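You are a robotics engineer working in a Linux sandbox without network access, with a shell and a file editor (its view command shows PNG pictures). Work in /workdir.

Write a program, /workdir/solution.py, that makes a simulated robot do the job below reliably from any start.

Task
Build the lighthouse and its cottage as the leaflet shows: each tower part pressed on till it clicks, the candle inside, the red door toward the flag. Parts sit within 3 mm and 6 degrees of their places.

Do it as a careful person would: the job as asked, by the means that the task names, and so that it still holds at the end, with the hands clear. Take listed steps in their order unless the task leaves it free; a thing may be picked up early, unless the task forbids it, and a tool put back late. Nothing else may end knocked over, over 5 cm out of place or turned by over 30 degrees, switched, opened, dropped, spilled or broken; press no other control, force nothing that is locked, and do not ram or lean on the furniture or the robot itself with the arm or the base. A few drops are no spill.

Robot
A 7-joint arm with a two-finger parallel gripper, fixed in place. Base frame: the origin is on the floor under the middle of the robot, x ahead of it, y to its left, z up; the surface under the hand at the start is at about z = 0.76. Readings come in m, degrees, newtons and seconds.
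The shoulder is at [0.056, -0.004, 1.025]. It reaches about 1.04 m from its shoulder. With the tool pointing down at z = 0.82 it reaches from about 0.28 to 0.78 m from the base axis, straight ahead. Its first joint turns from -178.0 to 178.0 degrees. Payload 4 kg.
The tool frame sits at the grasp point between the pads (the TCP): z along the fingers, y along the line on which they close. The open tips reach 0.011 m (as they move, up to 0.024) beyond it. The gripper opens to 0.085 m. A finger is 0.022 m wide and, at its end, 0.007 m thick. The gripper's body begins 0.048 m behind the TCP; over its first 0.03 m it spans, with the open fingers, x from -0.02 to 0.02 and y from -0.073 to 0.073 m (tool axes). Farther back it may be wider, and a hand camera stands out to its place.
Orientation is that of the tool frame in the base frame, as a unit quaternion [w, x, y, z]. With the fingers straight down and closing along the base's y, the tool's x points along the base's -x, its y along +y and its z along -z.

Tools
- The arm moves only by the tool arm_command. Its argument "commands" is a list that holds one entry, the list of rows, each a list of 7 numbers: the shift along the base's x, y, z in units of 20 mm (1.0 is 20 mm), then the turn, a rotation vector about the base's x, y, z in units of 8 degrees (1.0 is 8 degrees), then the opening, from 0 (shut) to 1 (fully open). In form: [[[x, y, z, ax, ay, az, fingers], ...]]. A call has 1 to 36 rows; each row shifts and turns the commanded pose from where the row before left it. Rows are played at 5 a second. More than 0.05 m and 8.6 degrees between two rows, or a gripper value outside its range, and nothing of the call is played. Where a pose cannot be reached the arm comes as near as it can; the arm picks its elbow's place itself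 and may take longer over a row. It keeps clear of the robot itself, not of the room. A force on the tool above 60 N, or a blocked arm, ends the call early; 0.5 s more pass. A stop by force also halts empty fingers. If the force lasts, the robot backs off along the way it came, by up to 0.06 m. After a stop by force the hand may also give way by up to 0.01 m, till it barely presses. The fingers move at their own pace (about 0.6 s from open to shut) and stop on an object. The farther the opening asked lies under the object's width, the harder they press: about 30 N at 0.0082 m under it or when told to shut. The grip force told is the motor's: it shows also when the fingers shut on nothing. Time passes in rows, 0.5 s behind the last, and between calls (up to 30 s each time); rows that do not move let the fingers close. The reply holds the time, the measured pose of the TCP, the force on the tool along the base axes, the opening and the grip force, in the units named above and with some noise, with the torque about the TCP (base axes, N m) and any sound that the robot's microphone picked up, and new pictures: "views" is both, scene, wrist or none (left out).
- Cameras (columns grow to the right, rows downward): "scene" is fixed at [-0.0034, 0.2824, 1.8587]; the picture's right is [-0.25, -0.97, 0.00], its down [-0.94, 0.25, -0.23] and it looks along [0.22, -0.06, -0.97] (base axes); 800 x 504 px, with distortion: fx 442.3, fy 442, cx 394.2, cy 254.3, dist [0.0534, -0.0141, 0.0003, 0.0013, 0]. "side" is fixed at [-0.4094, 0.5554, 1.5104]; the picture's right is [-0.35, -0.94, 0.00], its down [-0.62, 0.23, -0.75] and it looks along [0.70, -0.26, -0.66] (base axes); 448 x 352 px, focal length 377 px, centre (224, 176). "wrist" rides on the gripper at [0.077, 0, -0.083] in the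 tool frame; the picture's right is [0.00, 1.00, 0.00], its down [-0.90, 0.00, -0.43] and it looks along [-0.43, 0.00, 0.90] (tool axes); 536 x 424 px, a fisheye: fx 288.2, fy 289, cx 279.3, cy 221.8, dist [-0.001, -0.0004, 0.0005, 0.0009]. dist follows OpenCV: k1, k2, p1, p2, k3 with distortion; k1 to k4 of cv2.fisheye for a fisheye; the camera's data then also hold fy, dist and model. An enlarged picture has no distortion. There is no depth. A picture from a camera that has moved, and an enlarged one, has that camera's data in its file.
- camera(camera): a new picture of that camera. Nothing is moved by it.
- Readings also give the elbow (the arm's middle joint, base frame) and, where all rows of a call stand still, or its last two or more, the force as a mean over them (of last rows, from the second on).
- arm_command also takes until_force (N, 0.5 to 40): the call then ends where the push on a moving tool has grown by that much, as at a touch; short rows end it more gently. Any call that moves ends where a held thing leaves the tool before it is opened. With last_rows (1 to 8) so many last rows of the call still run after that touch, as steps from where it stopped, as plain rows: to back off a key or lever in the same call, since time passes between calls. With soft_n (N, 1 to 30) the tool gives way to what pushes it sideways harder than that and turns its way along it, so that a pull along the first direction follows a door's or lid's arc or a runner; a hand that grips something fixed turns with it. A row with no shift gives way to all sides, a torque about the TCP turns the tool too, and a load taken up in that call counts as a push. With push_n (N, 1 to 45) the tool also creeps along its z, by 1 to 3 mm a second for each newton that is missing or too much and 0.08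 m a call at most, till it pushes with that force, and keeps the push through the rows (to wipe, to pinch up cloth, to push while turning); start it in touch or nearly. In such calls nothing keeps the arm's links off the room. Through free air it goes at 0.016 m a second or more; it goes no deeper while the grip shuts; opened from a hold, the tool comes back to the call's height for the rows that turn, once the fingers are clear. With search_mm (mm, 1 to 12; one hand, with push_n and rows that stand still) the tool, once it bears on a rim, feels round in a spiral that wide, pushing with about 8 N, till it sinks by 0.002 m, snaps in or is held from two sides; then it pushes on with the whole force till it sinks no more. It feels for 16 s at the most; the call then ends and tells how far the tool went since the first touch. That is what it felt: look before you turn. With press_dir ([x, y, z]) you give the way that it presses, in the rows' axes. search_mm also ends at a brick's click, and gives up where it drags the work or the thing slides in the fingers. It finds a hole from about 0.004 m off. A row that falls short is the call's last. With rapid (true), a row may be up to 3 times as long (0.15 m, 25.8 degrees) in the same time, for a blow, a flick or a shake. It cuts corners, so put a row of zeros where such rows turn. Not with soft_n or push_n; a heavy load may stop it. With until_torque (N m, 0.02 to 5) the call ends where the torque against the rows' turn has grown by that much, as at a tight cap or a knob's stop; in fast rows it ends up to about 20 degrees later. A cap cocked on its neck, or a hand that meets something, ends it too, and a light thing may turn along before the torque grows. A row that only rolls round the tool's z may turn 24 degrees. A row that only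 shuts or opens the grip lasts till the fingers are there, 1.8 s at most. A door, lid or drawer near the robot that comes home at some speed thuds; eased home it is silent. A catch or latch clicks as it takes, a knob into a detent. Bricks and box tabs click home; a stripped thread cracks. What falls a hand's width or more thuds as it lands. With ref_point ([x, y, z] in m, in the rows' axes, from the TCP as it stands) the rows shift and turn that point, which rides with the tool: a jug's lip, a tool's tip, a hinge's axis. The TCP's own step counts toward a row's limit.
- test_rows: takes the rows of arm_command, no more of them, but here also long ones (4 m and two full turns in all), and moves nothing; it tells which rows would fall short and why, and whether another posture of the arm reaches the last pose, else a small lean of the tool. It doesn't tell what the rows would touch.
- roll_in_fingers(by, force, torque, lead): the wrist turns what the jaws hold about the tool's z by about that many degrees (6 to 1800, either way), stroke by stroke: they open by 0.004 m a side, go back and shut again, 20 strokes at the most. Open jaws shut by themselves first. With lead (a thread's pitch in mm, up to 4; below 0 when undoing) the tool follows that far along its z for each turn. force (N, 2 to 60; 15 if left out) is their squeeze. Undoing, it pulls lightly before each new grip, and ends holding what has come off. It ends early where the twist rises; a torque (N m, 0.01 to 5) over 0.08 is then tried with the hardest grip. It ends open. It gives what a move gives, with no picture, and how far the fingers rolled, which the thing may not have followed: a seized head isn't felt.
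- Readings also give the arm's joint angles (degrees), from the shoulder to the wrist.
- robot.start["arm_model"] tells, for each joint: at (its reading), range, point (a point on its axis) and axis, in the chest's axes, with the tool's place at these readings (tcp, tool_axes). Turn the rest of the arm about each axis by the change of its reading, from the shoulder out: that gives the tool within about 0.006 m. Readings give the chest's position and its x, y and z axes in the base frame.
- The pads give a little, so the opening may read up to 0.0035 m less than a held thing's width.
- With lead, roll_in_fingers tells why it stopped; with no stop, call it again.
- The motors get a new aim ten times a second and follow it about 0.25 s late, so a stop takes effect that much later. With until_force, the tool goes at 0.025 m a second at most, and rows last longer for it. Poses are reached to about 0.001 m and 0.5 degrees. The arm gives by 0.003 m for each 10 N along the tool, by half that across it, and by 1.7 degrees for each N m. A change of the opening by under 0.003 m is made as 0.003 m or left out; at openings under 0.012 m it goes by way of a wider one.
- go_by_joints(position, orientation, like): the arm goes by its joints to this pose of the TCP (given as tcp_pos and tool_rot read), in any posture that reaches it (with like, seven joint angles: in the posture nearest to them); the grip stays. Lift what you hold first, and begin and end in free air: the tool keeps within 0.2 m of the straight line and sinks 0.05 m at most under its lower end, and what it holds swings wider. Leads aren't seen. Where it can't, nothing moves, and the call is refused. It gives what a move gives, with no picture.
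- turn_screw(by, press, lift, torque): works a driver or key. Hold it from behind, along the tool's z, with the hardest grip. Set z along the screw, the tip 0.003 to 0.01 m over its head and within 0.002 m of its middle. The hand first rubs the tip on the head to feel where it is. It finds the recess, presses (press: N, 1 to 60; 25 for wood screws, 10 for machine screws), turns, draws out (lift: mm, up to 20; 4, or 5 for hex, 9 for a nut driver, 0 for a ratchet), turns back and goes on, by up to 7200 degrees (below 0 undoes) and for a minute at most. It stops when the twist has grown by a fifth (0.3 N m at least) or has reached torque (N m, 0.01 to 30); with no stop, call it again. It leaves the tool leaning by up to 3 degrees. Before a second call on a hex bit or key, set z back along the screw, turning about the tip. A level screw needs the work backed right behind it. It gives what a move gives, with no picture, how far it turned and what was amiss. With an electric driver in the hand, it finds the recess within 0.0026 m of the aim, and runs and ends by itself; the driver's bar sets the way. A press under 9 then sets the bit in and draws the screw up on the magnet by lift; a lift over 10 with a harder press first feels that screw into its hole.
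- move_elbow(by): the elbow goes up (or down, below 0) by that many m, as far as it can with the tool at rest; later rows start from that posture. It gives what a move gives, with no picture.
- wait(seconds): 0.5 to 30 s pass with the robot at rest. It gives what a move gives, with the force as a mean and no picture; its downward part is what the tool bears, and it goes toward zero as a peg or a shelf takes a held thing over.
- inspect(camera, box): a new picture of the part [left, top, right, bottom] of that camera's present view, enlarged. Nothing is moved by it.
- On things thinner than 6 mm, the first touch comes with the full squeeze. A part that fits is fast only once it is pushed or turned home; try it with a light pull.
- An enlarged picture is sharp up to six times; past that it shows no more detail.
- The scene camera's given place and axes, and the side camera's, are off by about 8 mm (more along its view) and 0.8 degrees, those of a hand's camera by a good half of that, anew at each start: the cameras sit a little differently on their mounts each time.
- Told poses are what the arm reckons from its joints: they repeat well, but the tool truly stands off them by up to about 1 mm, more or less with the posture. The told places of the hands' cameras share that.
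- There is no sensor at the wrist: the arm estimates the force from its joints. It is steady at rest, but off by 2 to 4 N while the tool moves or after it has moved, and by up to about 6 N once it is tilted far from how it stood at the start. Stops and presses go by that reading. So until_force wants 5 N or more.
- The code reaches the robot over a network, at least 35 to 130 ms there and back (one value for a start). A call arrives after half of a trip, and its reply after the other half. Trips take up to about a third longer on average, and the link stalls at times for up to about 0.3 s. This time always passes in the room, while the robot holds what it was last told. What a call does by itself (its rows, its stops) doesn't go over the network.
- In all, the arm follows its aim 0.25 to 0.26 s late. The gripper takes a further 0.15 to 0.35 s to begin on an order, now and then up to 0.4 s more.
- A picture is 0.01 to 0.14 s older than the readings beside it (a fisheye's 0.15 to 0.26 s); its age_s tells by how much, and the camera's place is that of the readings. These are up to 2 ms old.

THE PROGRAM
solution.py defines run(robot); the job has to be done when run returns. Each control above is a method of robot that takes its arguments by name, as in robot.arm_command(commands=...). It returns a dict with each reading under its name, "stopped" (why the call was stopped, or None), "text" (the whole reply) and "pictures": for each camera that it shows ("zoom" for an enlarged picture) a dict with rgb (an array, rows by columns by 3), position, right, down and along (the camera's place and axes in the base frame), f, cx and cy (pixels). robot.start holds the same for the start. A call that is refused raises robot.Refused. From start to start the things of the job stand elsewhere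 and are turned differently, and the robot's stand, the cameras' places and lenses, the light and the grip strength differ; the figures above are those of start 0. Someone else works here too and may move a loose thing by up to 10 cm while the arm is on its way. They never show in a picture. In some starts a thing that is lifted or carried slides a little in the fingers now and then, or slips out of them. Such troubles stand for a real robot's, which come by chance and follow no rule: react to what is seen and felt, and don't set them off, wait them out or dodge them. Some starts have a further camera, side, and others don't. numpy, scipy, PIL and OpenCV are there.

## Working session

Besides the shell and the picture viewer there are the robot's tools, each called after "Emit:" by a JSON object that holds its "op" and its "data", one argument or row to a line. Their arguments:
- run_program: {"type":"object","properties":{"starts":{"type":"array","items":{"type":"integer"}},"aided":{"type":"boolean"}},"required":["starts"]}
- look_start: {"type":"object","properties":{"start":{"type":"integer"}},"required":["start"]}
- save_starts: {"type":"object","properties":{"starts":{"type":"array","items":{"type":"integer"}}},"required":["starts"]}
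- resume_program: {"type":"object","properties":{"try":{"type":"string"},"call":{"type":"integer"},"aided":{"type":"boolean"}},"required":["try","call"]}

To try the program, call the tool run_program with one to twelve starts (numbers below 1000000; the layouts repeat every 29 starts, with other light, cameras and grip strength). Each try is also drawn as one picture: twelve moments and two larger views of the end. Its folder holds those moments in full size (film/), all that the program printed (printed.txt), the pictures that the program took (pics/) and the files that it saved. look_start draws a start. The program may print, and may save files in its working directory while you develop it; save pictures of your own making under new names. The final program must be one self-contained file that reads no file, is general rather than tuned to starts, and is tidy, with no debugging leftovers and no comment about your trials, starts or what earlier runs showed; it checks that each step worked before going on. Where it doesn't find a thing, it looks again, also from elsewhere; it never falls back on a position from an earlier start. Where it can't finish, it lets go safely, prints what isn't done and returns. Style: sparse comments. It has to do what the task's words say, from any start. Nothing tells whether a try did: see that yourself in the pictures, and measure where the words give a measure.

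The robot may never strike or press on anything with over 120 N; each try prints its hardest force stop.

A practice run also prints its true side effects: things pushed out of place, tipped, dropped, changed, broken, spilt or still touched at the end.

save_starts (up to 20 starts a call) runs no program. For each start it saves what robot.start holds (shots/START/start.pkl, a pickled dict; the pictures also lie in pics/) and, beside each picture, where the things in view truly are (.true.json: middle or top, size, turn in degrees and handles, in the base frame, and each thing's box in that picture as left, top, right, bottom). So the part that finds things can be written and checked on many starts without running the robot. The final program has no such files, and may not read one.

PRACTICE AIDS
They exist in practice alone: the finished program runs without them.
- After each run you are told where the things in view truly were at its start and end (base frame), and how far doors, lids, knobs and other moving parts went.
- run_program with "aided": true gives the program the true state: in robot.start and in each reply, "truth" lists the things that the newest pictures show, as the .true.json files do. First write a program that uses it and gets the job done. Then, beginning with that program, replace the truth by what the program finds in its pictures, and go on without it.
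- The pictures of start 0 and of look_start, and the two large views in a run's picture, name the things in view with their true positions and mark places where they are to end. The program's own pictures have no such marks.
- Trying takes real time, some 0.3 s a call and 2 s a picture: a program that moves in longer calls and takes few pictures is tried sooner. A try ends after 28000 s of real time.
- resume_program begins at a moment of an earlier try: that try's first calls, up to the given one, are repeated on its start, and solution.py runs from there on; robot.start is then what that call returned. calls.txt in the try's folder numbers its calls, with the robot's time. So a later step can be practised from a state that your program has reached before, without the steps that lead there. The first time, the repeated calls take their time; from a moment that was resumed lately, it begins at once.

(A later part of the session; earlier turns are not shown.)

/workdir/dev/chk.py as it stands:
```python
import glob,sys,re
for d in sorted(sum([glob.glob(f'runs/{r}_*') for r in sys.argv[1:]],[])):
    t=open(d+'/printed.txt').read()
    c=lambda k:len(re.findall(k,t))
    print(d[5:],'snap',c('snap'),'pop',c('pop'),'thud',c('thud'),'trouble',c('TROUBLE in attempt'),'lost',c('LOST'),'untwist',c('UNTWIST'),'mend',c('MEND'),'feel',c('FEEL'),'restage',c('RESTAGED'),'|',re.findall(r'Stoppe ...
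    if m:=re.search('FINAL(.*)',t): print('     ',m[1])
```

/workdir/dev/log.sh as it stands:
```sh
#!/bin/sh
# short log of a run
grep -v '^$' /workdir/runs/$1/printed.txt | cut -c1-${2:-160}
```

Emit:
{"op": "run_program", "data": {
  "starts": [756,762,781,782,783,784,785,787,788,790],
  "aided": true
}}

```text
start 756: the program ran to its end; ended at 1351 s after 877 calls; force stops 0; side effects: none; picture: runs/043_start756/film.png
truly, at the start (base frame, m): rocky island middle [0.373, 0.472, 0.78], turned -45.0 degrees; battery candle middle [0.425, 0.252, 0.785], turned -173.0 degrees; white cottage middle [0.556, 0.271, 0.787], turned 146.0 degrees; blue cottage roof middle [0.64, 0.078, 0.779], turned 42.0 degrees; yellow flag pole middle [0.663, 0.16, 0.773], turned -138.0 degrees; large white storey middle [0.229, 0.631, 0.788], turned -50.0 degrees; large red storey middle [0.167, 0.532, 0.788], turned -135.0 degrees; small white storey middle [0.101, 0.723, 0.788], turned -102.0 degrees; small red storey middle [0.095, 0.591, 0.788], turned -149.0 degrees; blue gallery middle [0.135, 0.65, 0.781], turned -50.0 degrees; clear lantern middle [0.562, 0.372, 0.788], turned -72.0 degrees; red dome middle [0.666, 0.236, 0.788], turned -53.0 degrees; cottage board middle [0.578, 0.221, 0.775], turned -47.0 degrees; lighthouse leaflet middle [0.558, 0.601, 0.893], turned -45.0 degrees
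truly, at the end (base frame, m): rocky island middle [0.373, 0.472, 0.78], turned -45.0 degrees; battery candle middle [0.348, 0.515, 0.957], turned -147.0 degrees; white cottage middle [0.412, 0.442, 0.808], turned -45.0 degrees; blue cottage roof middle [0.412, 0.442, 0.833], turned 134.0 degrees; yellow flag pole middle [0.361, 0.414, 0.822], turned -46.0 degrees; large white storey middle [0.348, 0.515, 0.814], turned -47.0 degrees; large red storey middle [0.348, 0.515, 0.846], turned -151.0 degrees; small white storey middle [0.348, 0.515, 0.878], turned -137.0 degrees; small red storey middle [0.348, 0.515, 0.91], turned -165.0 degrees; blue gallery middle [0.348, 0.515, 0.935], turned -67.0 degrees; clear lantern middle [0.348, 0.515, 0.959], turned -159.0 degrees; red dome middle [0.348, 0.515, 0.99], turned -4.0 degrees; lighthouse leaflet middle [0.558, 0.601, 0.893], turned -45.0 degrees; cottage board middle [0.578, 0.221, 0.775], turned -47.0 degrees; tower board middle [0.135, 0.65, 0.764], turned -50.0 degrees

start 762: the program ran to its end; ended at 1097 s after 706 calls; force stops 0; side effects: none; picture: runs/043_start762/film.png
truly, at the start (base frame, m): rocky island middle [0.369, 0.513, 0.78], turned -47.0 degrees; battery candle middle [0.613, 0.242, 0.785], turned -54.0 degrees; white cottage middle [0.553, 0.432, 0.787], turned -65.0 degrees; blue cottage roof middle [0.643, 0.165, 0.781], turned -104.0 degrees; yellow flag pole middle [0.629, 0.362, 0.77], turned 92.0 degrees; large white storey middle [0.26, 0.709, 0.788], turned -43.0 degrees; large red storey middle [0.016, 0.717, 0.788], turned -66.0 degrees; small white storey middle [0.161, 0.783, 0.788], turned 101.0 degrees; small red storey middle [0.208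, 0.612, 0.788], turned 124.0 degrees; blue gallery middle [0.116, 0.656, 0.781], turned 122.0 degrees; clear lantern middle [0.533, 0.314, 0.788], turned 36.0 degrees; red dome middle [0.502, 0.206, 0.788], turned 1.0 degrees; cottage board middle [0.561, 0.283, 0.775], turned -49.0 degrees; lighthouse leaflet middle [0.558, 0.672, 0.893], turned -45.0 degrees
truly, at the end (base frame, m): rocky island middle [0.369, 0.513, 0.78], turned -48.0 degrees; battery candle middle [0.345, 0.557, 0.957], turned -11.0 degrees; white cottage middle [0.407, 0.481, 0.808], turned -48.0 degrees; blue cottage roof middle [0.407, 0.482, 0.833], turned -48.0 degrees; yellow flag pole middle [0.354, 0.456, 0.822], turned -46.0 degrees; large white storey middle [0.345, 0.557, 0.814], turned -50.0 degrees; large red storey middle [0.345, 0.557, 0.846], turned -98.0 degrees; small white storey middle [0.345, 0.557, 0.878], turned 42.0 degrees; small red storey middle [0.345, 0.557, 0.91], turned 107.0 degrees; blue gallery middle [0.345, 0.557, 0.935], turned 106.0 degrees; clear lantern middle [0.345, 0.557, 0.96], turned 36.0 degrees; red dome middle [0.345, 0.557, 0.99], turned 15.0 degrees; cottage board middle [0.561, 0.283, 0.775], turned -49.0 degrees; lighthouse leaflet middle [0.558, 0.672, 0.893], turned -45.0 degrees; tower board middle [0.164, 0.715, 0.764], turned -43.0 degrees

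start 781: the program ran to its end; ended at 1236 s after 791 calls; force stops 0; side effects: none; picture: runs/043_start781/film.png
truly, at the start (base frame, m): rocky island middle [0.395, 0.417, 0.78], turned -132.0 degrees; battery candle middle [0.515, 0.248, 0.785], turned 82.0 degrees; white cottage middle [0.619, 0.171, 0.787], turned 108.0 degrees; blue cottage roof middle [0.587, 0.068, 0.782], turned 155.0 degrees; yellow flag pole middle [0.481, 0.302, 0.772], turned 115.0 degrees; large white storey middle [0.26, 0.63, 0.788], turned -42.0 degrees; large red storey middle [0.089, 0.747, 0.788], turned -94.0 degrees; small white storey middle [0.112, 0.605, 0.788], turned -149.0 degrees; small red storey middle [0.16, 0.524, 0.788], turned 175.0 degrees; blue gallery middle [0.013, 0.66, 0.781], turned 159.0 degrees; clear lantern middle [0.547, 0.359, 0.788], turned 25.0 degrees; red dome middle [0.482, 0.173, 0.788], turned -94.0 degrees; cottage board middle [0.571, 0.205, 0.775], turned -50.0 degrees
truly, at the end (base frame, m): rocky island middle [0.395, 0.417, 0.78], turned -132.0 degrees; battery candle middle [0.436, 0.445, 0.957], turned 100.0 degrees; white cottage middle [0.367, 0.376, 0.808], turned -132.0 degrees; blue cottage roof middle [0.367, 0.375, 0.833], turned 48.0 degrees; yellow flag pole middle [0.336, 0.425, 0.822], turned -132.0 degrees; large white storey middle [0.436, 0.445, 0.814], turned -42.0 degrees; large red storey middle [0.436, 0.445, 0.846], turned -136.0 degrees; small white storey middle [0.436, 0.445, 0.878], turned 138.0 degrees; small red storey middle [0.436, 0.445, 0.91], turned 149.0 degrees; blue gallery middle [0.436, 0.445, 0.935], turned 117.0 degrees; clear lantern middle [0.436, 0.445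, 0.96], turned 64.0 degrees; red dome middle [0.436, 0.445, 0.99], turned -140.0 degrees; cottage board middle [0.571, 0.205, 0.775], turned -50.0 degrees; lighthouse leaflet middle [0.558, 0.601, 0.893], turned -45.0 degrees; tower board middle [0.166, 0.657, 0.764], turned -44.0 degrees

start 782: the program ran to its end; ended at 1192 s after 781 calls; force stops 0; side effects: none; picture: runs/043_start782/film.png
truly, at the start (base frame, m): rocky island middle [0.53, 0.383, 0.78], turned -33.0 degrees; battery candle middle [0.673, 0.154, 0.785], turned -88.0 degrees; white cottage middle [0.801, 0.138, 0.787], turned 173.0 degrees; blue cottage roof middle [0.761, 0.04, 0.782], turned 116.0 degrees; yellow flag pole middle [0.636, 0.211, 0.77], turned -133.0 degrees; large white storey middle [0.137, 0.644, 0.785], turned 158.0 degrees; large red storey middle [0.364, 0.497, 0.788], turned -70.0 degrees; small white storey middle [0.272, 0.73, 0.788], turned 29.0 degrees; small red storey middle [0.295, 0.55, 0.788], turned 115.0 degrees; blue gallery middle [0.32, 0.662, 0.781], turned -67.0 degrees; clear lantern middle [0.771, 0.299, 0.788], turned 170.0 degrees; red dome middle [0.714, 0.212, 0.788], turned -31.0 degrees
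truly, at the end (base frame, m): rocky island middle [0.53, 0.383, 0.78], turned -33.0 degrees; battery candle middle [0.496, 0.419, 0.957], turned -63.0 degrees; white cottage middle [0.574, 0.361, 0.808], turned -33.0 degrees; blue cottage roof middle [0.574, 0.361, 0.833], turned 147.0 degrees; yellow flag pole middle [0.53, 0.323, 0.822], turned -33.0 degrees; large white storey middle [0.496, 0.42, 0.814], turned 146.0 degrees; large red storey middle [0.496, 0.42, 0.846], turned -89.0 degrees; small white storey middle [0.496, 0.42, 0.878], turned -33.0 degrees; small red storey middle [0.496, 0.42, 0.91], turned 97.0 degrees; blue gallery middle [0.496, 0.42, 0.935], turned -85.0 degrees; clear lantern middle [0.496, 0.42, 0.96], turned 101.0 degrees; red dome middle [0.496, 0.42, 0.99], turned 57.0 degrees; cottage board middle [0.765, 0.175, 0.775], turned -44.0 degrees; lighthouse leaflet middle [0.735, 0.566, 0.893], turned -45.0 degrees; tower board middle [0.321, 0.631, 0.764], turned -44.0 degrees

start 783: the program ran to its end; ended at 1195 s after 748 calls; force stops 0; side effects: none; picture: runs/043_start783/film.png
truly, at the start (base frame, m): rocky island middle [0.407, 0.308, 0.78], turned -50.0 degrees; battery candle middle [0.672, 0.184, 0.785], turned 149.0 degrees; white cottage middle [0.725, 0.123, 0.787], turned 138.0 degrees; blue cottage roof middle [0.629, -0.065, 0.782], turned 73.0 degrees; yellow flag pole middle [0.625, 0.124, 0.773], turned -46.0 degrees; large white storey middle [0.283, 0.545, 0.788], turned -46.0 degrees; large red storey middle [0.043, 0.581, 0.788], turned 36.0 degrees; small white storey middle [0.118, 0.691, 0.786], turned 85.0 degrees; small red storey middle [0.144, 0.446, 0.788],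 turned 69.0 degrees; blue gallery middle [0.188, 0.557, 0.781], turned -46.0 degrees; clear lantern middle [0.584, 0.168, 0.788], turned -144.0 degrees; red dome middle [0.571, 0.047, 0.788], turned 141.0 degrees; cottage board middle [0.635, 0.092, 0.775], turned -45.0 degrees; lighthouse leaflet middle [0.594, 0.495, 0.893], turned -45.0 degrees
truly, at the end (base frame, m): rocky island middle [0.407, 0.308, 0.78], turned -50.0 degrees; battery candle middle [0.385, 0.353, 0.957], turned 170.0 degrees; white cottage middle [0.443, 0.274, 0.808], turned -50.0 degrees; blue cottage roof middle [0.443, 0.274, 0.833], turned -50.0 degrees; yellow flag pole middle [0.39, 0.25, 0.822], turned -50.0 degrees; large white storey middle [0.385, 0.352, 0.814], turned -49.0 degrees; large red storey middle [0.385, 0.352, 0.846], turned -14.0 degrees; small white storey middle [0.385, 0.352, 0.878], turned 40.0 degrees; small red storey middle [0.385, 0.352, 0.91], turned 34.0 degrees; blue gallery middle [0.385, 0.352, 0.935], turned -84.0 degrees; clear lantern middle [0.385, 0.352, 0.96], turned 83.0 degrees; red dome middle [0.385, 0.352, 0.99], turned 162.0 degrees; cottage board middle [0.635, 0.092, 0.775], turned -45.0 degrees; lighthouse leaflet middle [0.594, 0.495, 0.893], turned -45.0 degrees; tower board middle [0.188, 0.557, 0.764], turned -46.0 degrees

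start 784: the program ran to its end; ended at 1193 s after 797 calls; force stops 0; side effects: light dome on the floor; picture: runs/043_start784/film.png
truly, at the start (base frame, m): rocky island middle [0.479, 0.396, 0.78], turned -37.0 degrees; battery candle middle [0.66, 0.108, 0.785], turned 155.0 degrees; white cottage middle [0.689, 0.198, 0.787], turned -149.0 degrees; blue cottage roof middle [0.724, 0.036, 0.782], turned 50.0 degrees; yellow flag pole middle [0.791, 0.105, 0.77], turned 72.0 degrees; large white storey middle [0.351, 0.623, 0.788], turned -43.0 degrees; large red storey middle [0.198, 0.643, 0.788], turned 170.0 degrees; small white storey middle [0.161, 0.722, 0.788], turned -149.0 degrees; small red storey middle [0.298, 0.467, 0.787], turned -80.0 degrees; blue gallery middle [0.175, 0.529, 0.779], turned -133.0 degrees; clear lantern middle [0.717, 0.287, 0.788], turned 13.0 degrees; red dome middle [0.587, 0.12, 0.788], turned -135.0 degrees; tower board middle [0.255, 0.631, 0.764], turned -43.0 degrees
truly, at the end (base frame, m): rocky island middle [0.479, 0.396, 0.78], turned -37.0 degrees; battery candle middle [0.448, 0.435, 0.957], turned 176.0 degrees; white cottage middle [0.521, 0.372, 0.808], turned -37.0 degrees; blue cottage roof middle [0.521, 0.373, 0.833], turned -37.0 degrees; yellow flag pole middle [0.475, 0.337, 0.822], turned -37.0 degrees; large white storey middle [0.447, 0.435, 0.814], turned -37.0 degrees; large red storey middle [0.447, 0.435, 0.846], turned 133.0 degrees; small white storey middle [0.447, 0.435, 0.878], turned 143.0 degrees; small red storey middle [0.447, 0.435, 0.91], turned -174.0 degrees; blue gallery middle [0.447, 0.435, 0.935], turned -152.0 degrees; clear lantern middle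 [0.447, 0.435, 0.96], turned -43.0 degrees; red dome middle [-0.024, 0.502, 0.015], turned 9.0 degrees; tower board middle [0.255, 0.631, 0.764], turned -43.0 degrees; wrapped whale biscuit middle [0.212, 0.916, 0.813], turned -9.0 degrees; striped menu card middle [0.38, 0.813, 0.802], turned -10.0 degrees; wrapped whale biscuit middle [0.33, 0.898, 0.831], turned -8.0 degrees

start 785: the program ran to its end; ended at 1172 s after 775 calls; force stops 0; side effects: none; picture: runs/043_start785/film.png
truly, at the start (base frame, m): rocky island middle [0.373, 0.472, 0.78], turned -45.0 degrees; battery candle middle [0.425, 0.252, 0.785], turned -173.0 degrees; white cottage middle [0.556, 0.271, 0.787], turned 146.0 degrees; blue cottage roof middle [0.64, 0.078, 0.779], turned 42.0 degrees; yellow flag pole middle [0.663, 0.16, 0.773], turned -138.0 degrees; large white storey middle [0.229, 0.631, 0.788], turned -50.0 degrees; large red storey middle [0.167, 0.532, 0.788], turned -135.0 degrees; small white storey middle [0.101, 0.723, 0.788], turned -102.0 degrees; small red storey middle [0.095, 0.591, 0.788], turned -149.0 degrees; blue gallery middle [0.135, 0.65, 0.781], turned -50.0 degrees; clear lantern middle [0.562, 0.372, 0.788], turned -72.0 degrees; red dome middle [0.666, 0.236, 0.788], turned -53.0 degrees; cottage board middle [0.578, 0.221, 0.775], turned -47.0 degrees
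truly, at the end (base frame, m): rocky island middle [0.373, 0.472, 0.78], turned -45.0 degrees; battery candle middle [0.348, 0.515, 0.957], turned -142.0 degrees; white cottage middle [0.412, 0.441, 0.808], turned -45.0 degrees; blue cottage roof middle [0.412, 0.441, 0.833], turned 135.0 degrees; yellow flag pole middle [0.361, 0.413, 0.822], turned -46.0 degrees; large white storey middle [0.348, 0.515, 0.813], turned -47.0 degrees; large red storey middle [0.348, 0.515, 0.846], turned -145.0 degrees; small white storey middle [0.348, 0.515, 0.878], turned -135.0 degrees; small red storey middle [0.348, 0.515, 0.91], turned -164.0 degrees; blue gallery middle [0.348, 0.515, 0.935], turned -65.0 degrees; clear lantern middle [0.348, 0.515, 0.959], turned -60.0 degrees; red dome middle [0.348, 0.515, 0.99], turned -15.0 degrees; lighthouse leaflet middle [0.558, 0.601, 0.893], turned -45.0 degrees; cottage board middle [0.578, 0.221, 0.775], turned -47.0 degrees; tower board middle [0.135, 0.65, 0.764], turned -50.0 degrees

start 787: the program ran to its end; ended at 1241 s after 823 calls; force stops 0; side effects: light dome on the floor; picture: runs/043_start787/film.png
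truly, at the start (base frame, m): rocky island middle [0.468, 0.393, 0.78], turned -23.0 degrees; battery candle middle [0.647, 0.203, 0.785], turned 131.0 degrees; white cottage middle [0.774, 0.145, 0.787], turned 75.0 degrees; blue cottage roof middle [0.693, 0.043, 0.782], turned -88.0 degrees; yellow flag pole middle [0.615, 0.17, 0.773], turned -149.0 degrees; large white storey middle [0.328, 0.567, 0.788], turned 77.0 degrees; large red storey middle [0.074, 0.64, 0.786], turned 87.0 degrees; small white storey middle [0.207, 0.751, 0.788], turned -131.0 degrees; small red storey middle [0.242, 0.464, 0.788], turned 7.0 degrees; blue gallery middle [0.246, 0.626, 0.781], turned -47.0 degrees; clear lantern middle [0.7, 0.24, 0.788], turned 52.0 degrees; red dome middle [0.607, 0.074, 0.786], turned -143.0 degrees
truly, at the end (base frame, m): rocky island middle [0.468, 0.393, 0.78], turned -23.0 degrees; battery candle middle [0.429, 0.424, 0.957], turned 167.0 degrees; white cottage middle [0.515, 0.38, 0.808], turned -24.0 degrees; blue cottage roof middle [0.515, 0.38, 0.833], turned -24.0 degrees; yellow flag pole middle [0.478, 0.335, 0.822], turned -24.0 degrees; large white storey middle [0.429, 0.423, 0.814], turned 65.0 degrees; large red storey middle [0.429, 0.424, 0.846], turned 107.0 degrees; small white storey middle [0.429, 0.424, 0.878], turned 157.0 degrees; small red storey middle [0.429, 0.424, 0.91], turned -17.0 degrees; blue gallery middle [0.429, 0.424, 0.935], turned -70.0 degrees; clear lantern middle [0.429, 0.424, 0.959], turned 70.0 degrees; red dome middle [0.291, 0.261, 0.019], turned -177.0 degrees; tower board middle [0.246, 0.626, 0.764], turned -47.0 degrees; wrapped whale biscuit middle [0.212, 0.916, 0.813], turned -9.0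 degrees; striped menu card middle [0.38, 0.813, 0.802], turned -10.0 degrees; wrapped whale biscuit middle [0.331, 0.898, 0.831], turned -8.0 degrees

start 788: the program ran to its end; ended at 1291 s after 710 calls; force stops 0; side effects: none; picture: runs/043_start788/film.png
truly, at the start (base frame, m): rocky island middle [0.422, 0.428, 0.78], turned -44.0 degrees; battery candle middle [0.6, 0.164, 0.785], turned -63.0 degrees; white cottage middle [0.703, 0.277, 0.787], turned -128.0 degrees; blue cottage roof middle [0.717, 0.111, 0.782], turned -49.0 degrees; yellow flag pole middle [0.689, 0.339, 0.772], turned 149.0 degrees; large white storey middle [0.181, 0.583, 0.788], turned 116.0 degrees; large red storey middle [0.129, 0.712, 0.788], turned 91.0 degrees; small white storey middle [0.088, 0.636, 0.788], turned 130.0 degrees; small red storey middle [0.3, 0.545, 0.786], turned 59.0 degrees; blue gallery middle [0.217, 0.667, 0.781], turned -44.0 degrees; clear lantern middle [0.594, 0.308, 0.788], turned -80.0 degrees; red dome middle [0.638, 0.047, 0.786], turned -40.0 degrees; tower board middle [0.217, 0.667, 0.764], turned -44.0 degrees
truly, at the end (base frame, m): rocky island middle [0.422, 0.428, 0.78], turned -44.0 degrees; battery candle middle [0.396, 0.471, 0.957], turned -32.0 degrees; white cottage middle [0.461, 0.398, 0.808], turned -44.0 degrees; blue cottage roof middle [0.46, 0.398, 0.833], turned -45.0 degrees; yellow flag pole middle [0.41, 0.37, 0.822], turned -42.0 degrees; large white storey middle [0.396, 0.471, 0.814], turned 135.0 degrees; large red storey middle [0.396, 0.471, 0.846], turned 46.0 degrees; small white storey middle [0.396, 0.471, 0.878], turned 135.0 degrees; small red storey middle [0.396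, 0.471, 0.91], turned -61.0 degrees; blue gallery middle [0.396, 0.471, 0.935], turned -73.0 degrees; clear lantern middle [0.396, 0.416, 0.809], turned -53.0 degrees; red dome middle [0.638, 0.047, 0.786], turned -40.0 degrees; lighthouse leaflet middle [0.629, 0.601, 0.893], turned -45.0 degrees; tower board middle [0.217, 0.667, 0.764], turned -44.0 degrees; cottage board middle [0.67, 0.194, 0.775], turned -42.0 degrees

start 790: the program ran to its end; ended at 1560 s after 792 calls; force stops 0; side effects: light lantern on the floor; picture: runs/043_start790/film.png
truly, at the start (base frame, m): rocky island middle [0.526, 0.366, 0.78], turned -44.0 degrees; battery candle middle [0.769, 0.211, 0.785], turned -67.0 degrees; white cottage middle [0.742, 0.156, 0.787], turned -65.0 degrees; blue cottage roof middle [0.73, 0.024, 0.782], turned -136.0 degrees; yellow flag pole middle [0.575, 0.141, 0.77], turned -69.0 degrees; large white storey middle [0.423, 0.532, 0.787], turned -128.0 degrees; large red storey middle [0.121, 0.629, 0.786], turned -57.0 degrees; small white storey middle [0.234, 0.679, 0.788], turned 90.0 degrees; small red storey middle [0.201, 0.533, 0.788], turned -173.0 degrees; blue gallery middle [0.323, 0.455, 0.781], turned 35.0 degrees; clear lantern middle [0.698, 0.254, 0.788], turned -91.0 degrees; red dome middle [0.661, 0.065, 0.788], turned -53.0 degrees; lighthouse leaflet middle [0.7, 0.53, 0.893], turned -45.0 degrees
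truly, at the end (base frame, m): rocky island middle [0.526, 0.366, 0.78], turned -44.0 degrees; battery candle middle [0.5, 0.408, 0.957], turned -37.0 degrees; white cottage middle [0.565, 0.336, 0.808], turned -44.0 degrees; blue cottage roof middle [0.565, 0.336, 0.833], turned -44.0 degrees; yellow flag pole middle [0.514, 0.307, 0.822], turned -44.0 degrees; large white storey middle [0.5, 0.408, 0.814], turned -44.0 degrees; large red storey middle [0.5, 0.408, 0.846], turned -144.0 degrees; small white storey middle [0.5, 0.408, 0.878], turned 46.0 degrees; small red storey middle [0.5, 0.408, 0.91], turned 157.0 degrees; blue gallery middle [0.5, 0.408, 0.935], turned 21.0 degrees; clear lantern middle [-1.027, -1.336, 0.021], turned 60.0 degrees; red dome middle [0.661, 0.065, 0.788], turned -53.0 degrees; cottage board middle [0.734, 0.135, 0.775], turned -47.0 degrees; side plate middle [1.004, -0.183, 0.77], turned -45.0 degrees; striped menu card middle [0.977, 0.194, 0.799], turned -76.0 degrees
```

```bash
cd /workdir; python3 dev/chk.py 043 | cut -c1-260; for r in runs/043*; do echo $r; grep -E "DROPPING|confirm (lantern|roof|dome) True.*tilt [0-9.]+/([0-9]{2,3}) |press False|RESTAGED (roof|lant|dome)" $r/printed.txt | cut -c1-110; done
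```

```text
043_start756 snap 10 pop 3 thud 3 trouble 3 lost 3 untwist 4 mend 0 feel 0 restage 6 | []
       cot 1/-0/0/0 fla 1/-1/0/-1 roo 1/0/0/-1 lws 1/0/0/-2 lrs 1/0/0/0 sws 1/0/0/-2 srs 1/0/0/0 gal 1/1/0/0 can 1/0/0/0 lan 1/-0/0/0 dom 1/-0/0/0
043_start762 snap 7 pop 0 thud 2 trouble 3 lost 3 untwist 5 mend 0 feel 0 restage 1 | []
       cot 1/-0/0/0 fla 1/-1/0/2 roo 1/0/0/0 lws 1/0/0/-2 lrs 1/0/0/0 sws 1/0/0/0 srs 1/0/0/0 gal 1/1/0/0 can 1/0/0/0 lan 1/1/0/0 dom 1/-0/0/0
043_start781 snap 7 pop 0 thud 4 trouble 9 lost 4 untwist 11 mend 0 feel 0 restage 2 | []
       cot 1/-0/0/0 fla 2/-1/0/0 roo 2/0/0/0 lws 2/0/0/0 lrs 2/0/0/0 sws 2/0/0/0 srs 2/0/0/0 gal 2/1/0/0 can 2/0/0/0 lan 2/1/0/0 dom 2/-0/0/0
043_start782 snap 7 pop 0 thud 3 trouble 4 lost 4 untwist 2 mend 0 feel 1 restage 1 | []
       cot 2/-0/0/0 fla 1/-1/0/0 roo 2/0/0/0 lws 1/0/0/-1 lrs 1/0/0/0 sws 1/0/0/0 srs 1/0/0/0 gal 1/1/0/0 can 2/0/0/0 lan 1/1/0/0 dom 1/-0/0/0
043_start783 snap 7 pop 0 thud 3 trouble 3 lost 3 untwist 7 mend 0 feel 0 restage 2 | []
       cot 2/-0/0/0 fla 2/-1/0/0 roo 2/0/0/0 lws 2/0/0/1 lrs 2/0/0/0 sws 2/0/0/0 srs 2/0/0/0 gal 2/1/0/0 can 1/0/0/0 lan 2/1/0/0 dom 2/-0/0/0
043_start784 snap 6 pop 0 thud 4 trouble 5 lost 5 untwist 4 mend 0 feel 0 restage 4 | ['Stopped, the dome: it is nowhere in sight.', 'Not in place: the dome.']
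       cot 1/-0/0/0 fla 1/-1/0/0 roo 1/0/0/0 lws 1/0/0/0 lrs 1/0/0/0 sws 1/0/0/0 srs 1/0/0/0 gal 1/1/0/0 can 1/0/0/0 lan 1/1/0/0 dom 476/-975/128/0
043_start785 snap 7 pop 0 thud 3 trouble 3 lost 4 untwist 4 mend 0 feel 1 restage 3 | []
       cot 2/-0/0/0 fla 2/-1/0/-1 roo 2/0/0/0 lws 1/-1/0/-2 lrs 1/0/0/0 sws 1/0/0/0 srs 1/0/0/0 gal 1/1/0/0 can 1/0/0/0 lan 1/-0/0/0 dom 1/-0/0/0
043_start787 snap 8 pop 2 thud 4 trouble 5 lost 4 untwist 5 mend 1 feel 3 restage 0 | ['Stopped, the dome: it is nowhere in sight.', 'Not in place: the dome.']
       cot 1/-0/0/-1 fla 0/-1/0/-1 roo 1/0/0/-1 lws 2/0/0/-2 lrs 2/0/0/0 sws 2/0/0/0 srs 2/0/0/0 gal 2/1/0/0 can 2/0/0/0 lan 2/-0/0/0 dom 213/-971/0/0
043_start788 snap 5 pop 0 thud 2 trouble 22 lost 3 untwist 2 mend 0 feel 0 restage 1 | ['Stopped, the lantern: the fingers cannot get round it.', 'Not in place: the lantern.', 'Not in place: the dome.']
       cot 2/-0/0/0 fla 1/-1/0/2 roo 2/0/0/-1 lws 1/0/0/-1 lrs 1/0/0/0 sws 1/0/0/-1 srs 1/0/0/0 gal 1/1/0/0 can 1/0/0/0 lan 55/-150/0/0 dom 489/-204/17/0
043_start790 snap 5 pop 0 thud 4 trouble 4 lost 29 untwist 8 mend 0 feel 1 restage 0 | ['Stopped, the lantern: it is nowhere in sight.', 'Not in place: the lantern.', 'Not in place: the dome.']
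       cot 2/-0/0/0 fla 1/-1/0/0 roo 2/0/0/0 lws 2/0/0/0 lrs 2/0/0/0 sws 2/0/0/0 srs 2/0/0/0 gal 2/1/0/0 can 2/0/0/0 lan 2319/-938/90/0 dom 381/-202/0/0
runs/043_start756
 169  282  confirm roof True d[-0.2  1.  -0.6] tilt 16.3/17 yaw 42/42.0 0.53
 182  299 DROPPING roof 1 15 [638.5  80.5 912.4]
 209  339  confirm roof True d[-0.6  0.3  0.5] tilt 142.3/142 yaw 42/42.0 0.47
 231  373  RESTAGED roof
 237  382  confirm roof True d[-0.5  0.9  0.5] tilt 142.6/142 yaw -177/-177.0 0.42
 258  418  RESTAGED roof
 583  891 DROPPING lantern 9 12 [368.9 453.7 972.1]
 610  940  confirm lantern True d[-0.9  1.3 -0.2] tilt 89.9/90 yaw 123/-57.0 0.52
 632  982  RESTAGED lantern
 638  991  confirm lantern True d[-0.7  1.4 -0. ] tilt 0.3/180 yaw 90/-157.0 0.61
 667 1030  confirm lantern True d[-0.9  1.   0.4] tilt 0.3/180 yaw 75/-171.0 0.58 seat [0.2 0.5 0.3 0. ]
 680 1053  press False 4
 686 1061  confirm lantern True d[-0.   1.4 -0.2] tilt 179.7/180 yaw 75/-173.0 0.56
 708 1099  RESTAGED lantern
 714 1106  confirm lantern True d[-1.3  1.5  0. ] tilt 89.9/90 yaw 60/-120.0 0.54
 735 1142  RESTAGED lantern
 800 1241 DROPPING dome 2 16 [ 642.6  254.8 1012.6]
runs/043_start762
 177  316  confirm roof True d[-0.4  1.7  0. ] tilt 12.3/13 yaw 76/-104.0 0.49
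 187  332 DROPPING roof 5 14 [550.3 260.2 912.2]
 539  846 DROPPING lantern 1 13 [533.1 316.6 795.2]
 623  978 DROPPING dome 2 14 [487.6 229.2 996.5]
runs/043_start781
 165  288 DROPPING roof 5 15 [504.1 172.8 915.1]
 194  332  confirm roof True d[1.2 1.5 0.3] tilt 142.2/142 yaw 38/38.0 0.44
 200  343  confirm roof True d[1.2 1.3 0.4] tilt 142.2/142 yaw 38/38.0 0.42
 206  355  confirm roof True d[1.1 1.3 0.4] tilt 142.2/142 yaw 38/38.0 0.44
 212  366  confirm roof True d[1.2 1.4 0. ] tilt 142.2/142 yaw 38/38.0 0.42
 218  378  confirm roof True d[ 0.9  2.  -0.3] tilt 142.2/142 yaw 38/38.0 0.44
 224  390  confirm roof True d[1.5 1.6 0.4] tilt 142.1/142 yaw 38/38.0 0.42
 230  401  confirm roof True d[ 1.1  1.3 -0.1] tilt 142.3/142 yaw 38/38.0 0.45
 252  436  RESTAGED roof
 260  452  confirm roof True d[1.2 1.2 0.2] tilt 142.7/142 yaw 180/180.0 0.45
 281  487  RESTAGED roof
 608  975 DROPPING lantern 3 10 [509.3 372.  992.8]
 703 1109 DROPPING dome 7 12 [427.6 314.6 993.1]
 730 1144  confirm dome True d[1.3 1.3 0.1] tilt 30.0/30 yaw 1/-70.0 0.68
runs/043_start782
 218  359 DROPPING roof 1 13 [762.5  39.7 913.8]
 584  884 DROPPING lantern 3 13 [714.1 311.7 995.7]
 611  938  confirm lantern True d[-0.5  0.7 -0.7] tilt 89.5/90 yaw 136/136.0 0.59
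 635  976  RESTAGED lantern
 703 1076 DROPPING dome 5 13 [ 623.4  270.9 1013.7]
runs/043_start783
 191  328 DROPPING roof 1 14 [630.7 -64.  915. ]
 538  861 DROPPING lantern 10 12 [369.2 302.9 994.2]
 567  909  confirm lantern True d[-0.2  1.2  0.1] tilt 89.8/90 yaw -29/152.0 0.58
 588  943  RESTAGED lantern
 651 1042 DROPPING dome 3 14 [ 531.3   93.4 1017.9]
runs/043_start784
 182  302 DROPPING roof 4 14 [665.1 109.2 914.9]
 209  341  confirm roof True d[ 0.6  0.9 -0.1] tilt 142.4/142 yaw -69/111.0 0.47
 231  376  RESTAGED roof
 237  384  confirm roof True d[0.3 0.3 0.1] tilt 142.3/142 yaw 30/-151.0 0.47
 258  418  RESTAGED roof
 586  892 DROPPING lantern 5 13 [606.6 331.2 995.4]
 613  944  confirm lantern True d[-0.2  1.4 -0.4] tilt 90.0/90 yaw 144/144.0 0.51
 633  977  RESTAGED lantern
 697 1068 DROPPING dome 4 14 [ 543.   190.9 1014.4]
runs/043_start785
 179  293  confirm roof True d[-0.9  1.   0. ] tilt 16.0/17 yaw 42/42.0 0.60
 189  309 DROPPING roof 10 15 [454.9 305.8 910.8]
 216  350  confirm roof True d[-0.2  1.3  0.5] tilt 142.1/142 yaw 48/48.0 0.47
 237  385  RESTAGED roof
 243  393  confirm roof True d[-0.1  1.3 -0.5] tilt 142.6/142 yaw 30/30.0 0.50
 265  428  RESTAGED roof
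 609  933 DROPPING lantern 4 12 [489.  400.  976.6]
 694 1058 DROPPING dome 7 16 [ 523.7  332.1 1014.1]
runs/043_start787
 182  319 DROPPING roof 5 13 [623.6 148.5 916.5]
 539  836  press False 4
 635  981 DROPPING lantern 3 14 [648.8 264.3 972. ]
 711 1089  confirm dome True d[-1.   1.3  0.6] tilt 18.0/18 yaw 1/-143.0 0.66
 723 1112 DROPPING dome 4 15 [ 564.   146.6 1011.3]
runs/043_start788
 189  306 DROPPING roof 10 14 [497.8 301.6 914.1]
 575  854 DROPPING lantern 9 12 [405.9 410.8 994.2]
runs/043_start790
 165  282 DROPPING roof 2 13 [710.7  51.  915.5]
 528  823 DROPPING lantern 7 12 [558.9 324.9 992.8]
```

```bash
cd /workdir; dev/log.sh 043_start756 150 | awk '$1>=205 && $1<=265' | grep -E "to_board|confirm|RESTAGED"; dev/log.sh 043_start756 140 | awk '$1>=660 && $1<=800' | grep -E "heard|press|push|confirm|==" ; echo; dev/log.sh 043_start787 140 | awk '$1>=380 && $1<=600' | grep -E "heard|press |push|==|FEEL|MEND|slid"
```

```text
 209  339  confirm roof True d[-0.6  0.3  0.5] tilt 142.3/142 yaw 42/42.0 0.47
 209  339  to_board w60 pitch 150 tip [-0. -4. 17.] | tilt 8 roll -52 op 78 c0.00 | tilt 60 roll 80 op 78 c0.24 | 3.28 0.2s
 231  373  RESTAGED roof
 237  382  confirm roof True d[-0.5  0.9  0.5] tilt 142.6/142 yaw -177/-177.0 0.42
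 237  382  to_board w60 pitch 90 tip [-0. -4.  8.] | tilt 53 roll 81 op 78 c0.02 | tilt 50 roll 80 op 78 c0.15 | 4.14 0.1s
 258  418  RESTAGED roof
 264  427  confirm roof True d[-0.   0.7  0.2] tilt 0.4/0 yaw 0/-180.0 0.45
 661 1022 == lantern
 667 1030  confirm lantern True d[-0.9  1.   0.4] tilt 0.3/180 yaw 75/-171.0 0.58 seat [0.2 0.5 0.3 0. ]
 667 1030  pressing tilt 0 roll 0 c0.00
 674 1043    push 20 [ 0.   0.7 -0.1] -> [-0.6  0.3 -0.4] 0.8 F [-1.2 -0.1 15.3] gap 31.9
 675 1044    push 25 [-0.6  0.3 -0.4] -> [ 0.   0.3 -0.6] 0.7 F [-1.4 -0.2 19.8] gap 32.9
 676 1047    stop: None heard: pop, pop, pop F [0.9, -2.3, 20.1] gap 0.0325
 676 1047    push 30 [ 0.   0.3 -0.6] -> [ 1.6 -1.2 -4.5] 0.9 F [ 0.9 -2.3 20.1] gap 32.5
 677 1049    stop: None heard: snap, snap F [-0.2, -1.4, 21.1] gap 0.0372
 677 1049    push 35 [ 1.6 -1.2 -4.5] -> [  0.7  -0.7 -10.4] 0.2 F [-0.2 -1.4 21.1] gap 37.2
 680 1053    stop: row 3: the held thing left the tool heard: None F [-0.9, -0.8, 0.2] gap 0.0137
 680 1053  press False 4
 680 1053 == lantern
 686 1061  confirm lantern True d[-0.   1.4 -0.2] tilt 179.7/180 yaw 75/-173.0 0.56
 708 1099 == lantern
 714 1106  confirm lantern True d[-1.3  1.5  0. ] tilt 89.9/90 yaw 60/-120.0 0.54
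 735 1142 == lantern
 743 1159  confirm lantern True d[-1.   1.2  0.5] tilt 0.6/0 yaw -0/-143.0 0.65
 764 1188 == lantern
 770 1196  confirm lantern True d[-0.5  1.6  0.2] tilt 0.2/0 yaw -15/-159.0 0.59 seat [0.4 1.5 0.2 0. ]
 770 1196  pressing tilt 0 roll 0 c0.00
 782 1213    stop: None heard: snap F [-0.7, -0.8, 17.2] gap 0.0319
 782 1213    push 20 [ 0.3  0.  -0.6] -> [-0.1 -0.6 -1.9] 0.6 F [-0.7 -0.8 17.2] gap 31.9
 783 1215    stop: None heard: snap F [-2.4, -1.4, 22.7] gap 0.0304
 783 1215    push 25 [-0.1 -0.6 -1.9] -> [-0.4 -0.8 -2.9] 0.8 F [-2.4 -1.4 22.7] gap 30.4
 785 1218    stop: row 3: the held thing left the tool heard: None F [-0.7, -0.7, -0.2] gap 0.0296
 785 1218  press True 6
 785 1218 == dome
 791 1227  confirm dome True d[0.  1.7 0.1] tilt 0.0/0 yaw -0/-53.0 0.59

 405  646  slid True [ 0.1 -0.   1.8] F [-2.2 -1.8  9.6]
 408  651 == small red storey
 423  674    push 20 [-0.4  0.3 -0.1] -> [-1.1 -0.5 -0.3] 0.8 F [-1.3  2.1 18.8] gap 0.0
 424  675    stop: None heard: snap F [-0.6, 0.7, 22.8] gap 0.0
 424  675    push 25 [-1.1 -0.5 -0.3] -> [-0.8  0.1 -1.1] 0.3 F [-0.6  0.7 22.8] gap 0.0
 426  678  press True 4
 426  678 == gallery
 463  731    stop: None heard: pop, pop F [-2.0, -2.0, 10.2] gap 0.058
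 464  733    stop: None heard: snap F [0.5, -1.1, 7.1] gap 0.058
 473  746    FEEL False 19 [-0.3  0.4  3. ] [0.5 0.8 3.1] F [-0.6  0.7  2.8]
 473  746  slid False [0.5 0.8 3.1] F [-0.6  0.7  2.8]
 505  788    FEEL False 19 [-0.1  0.8  3.1] [-1.4 -1.   3.2] F [-0.5  0.7  3.3]
 505  788  slid False [-1.4 -1.   3.2] F [-0.5  0.7  3.3]
 517  801  slid True [0.5 0.4 2.7] F [-1.3 -0.4 10.9]
 520  805 == gallery
 533  826    push 20 [-0.   1.   0.6] -> [-0.2  0.8  0.4] 0.9 F [-2.1 -1.2 21.3] gap 22.3
 534  828    stop: None heard: snap F [-1.7, -2.6, 25.2] gap 0.0229
 534  828    push 25 [-0.2  0.8  0.4] -> [-0.3  0.7 -0.6] 0.6 F [-1.7 -2.6 25.2] gap 22.9
 535  829    push 30 [-0.3  0.7 -0.6] -> [-0.1  0.8 -0.6] 0.7 F [-3.3 -3.7 31.2] gap 23.2
 536  831    push 35 [-0.1  0.8 -0.6] -> [-0.3  0.9 -0.5] 0.6 F [-2.6 -3.7 34.1] gap 22.3
 537  833    push 40 [-0.3  0.9 -0.5] -> [-0.1  0.8 -0.6] 0.7 F [-2.4 -3.3 38.2] gap 22.3
 538  835    stop: row 5: the held thing left the tool heard: None F [-1.0, 0.7, -0.1] gap 0.0209
 539  836  press False 4
 539  836 == gallery
 556  860    push 20 [0.  0.7 1.3] -> [-0.3  0.6  1.1] 0.5 F [-0.9  0.  22.5] gap 21.2
 557  862    push 25 [-0.3  0.6  1.1] -> [-0.3  0.7  1.1] 0.6 F [-1.5 -0.8 26.7] gap 21.6
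 558  863    push 30 [-0.3  0.7  1.1] -> [-0.2  0.7  1.1] 0.3 F [-1.8 -1.  30.1] gap 21.6
 559  865    push 35 [-0.2  0.7  1.1] -> [0.  0.8 1.1] 0.3 F [-3.  -1.6 34.5] gap 21.6
 560  866    push 40 [0.  0.8 1.1] -> [0.1 0.5 1. ] 0.3 F [-1.4 -1.  38.8] gap 22.0
 565  872  MEND large white storey
 577  893    stop: None heard: snap F [0.7, 0.0, 18.9] gap 0.0569
 577  893    push 20 [-0.3  0.1  1.3] -> [-0.4  0.1  1.2] 0.5 F [ 0.7  0.  18.9] gap 56.9
 580  898  press True 5
 580  898 == candle
```

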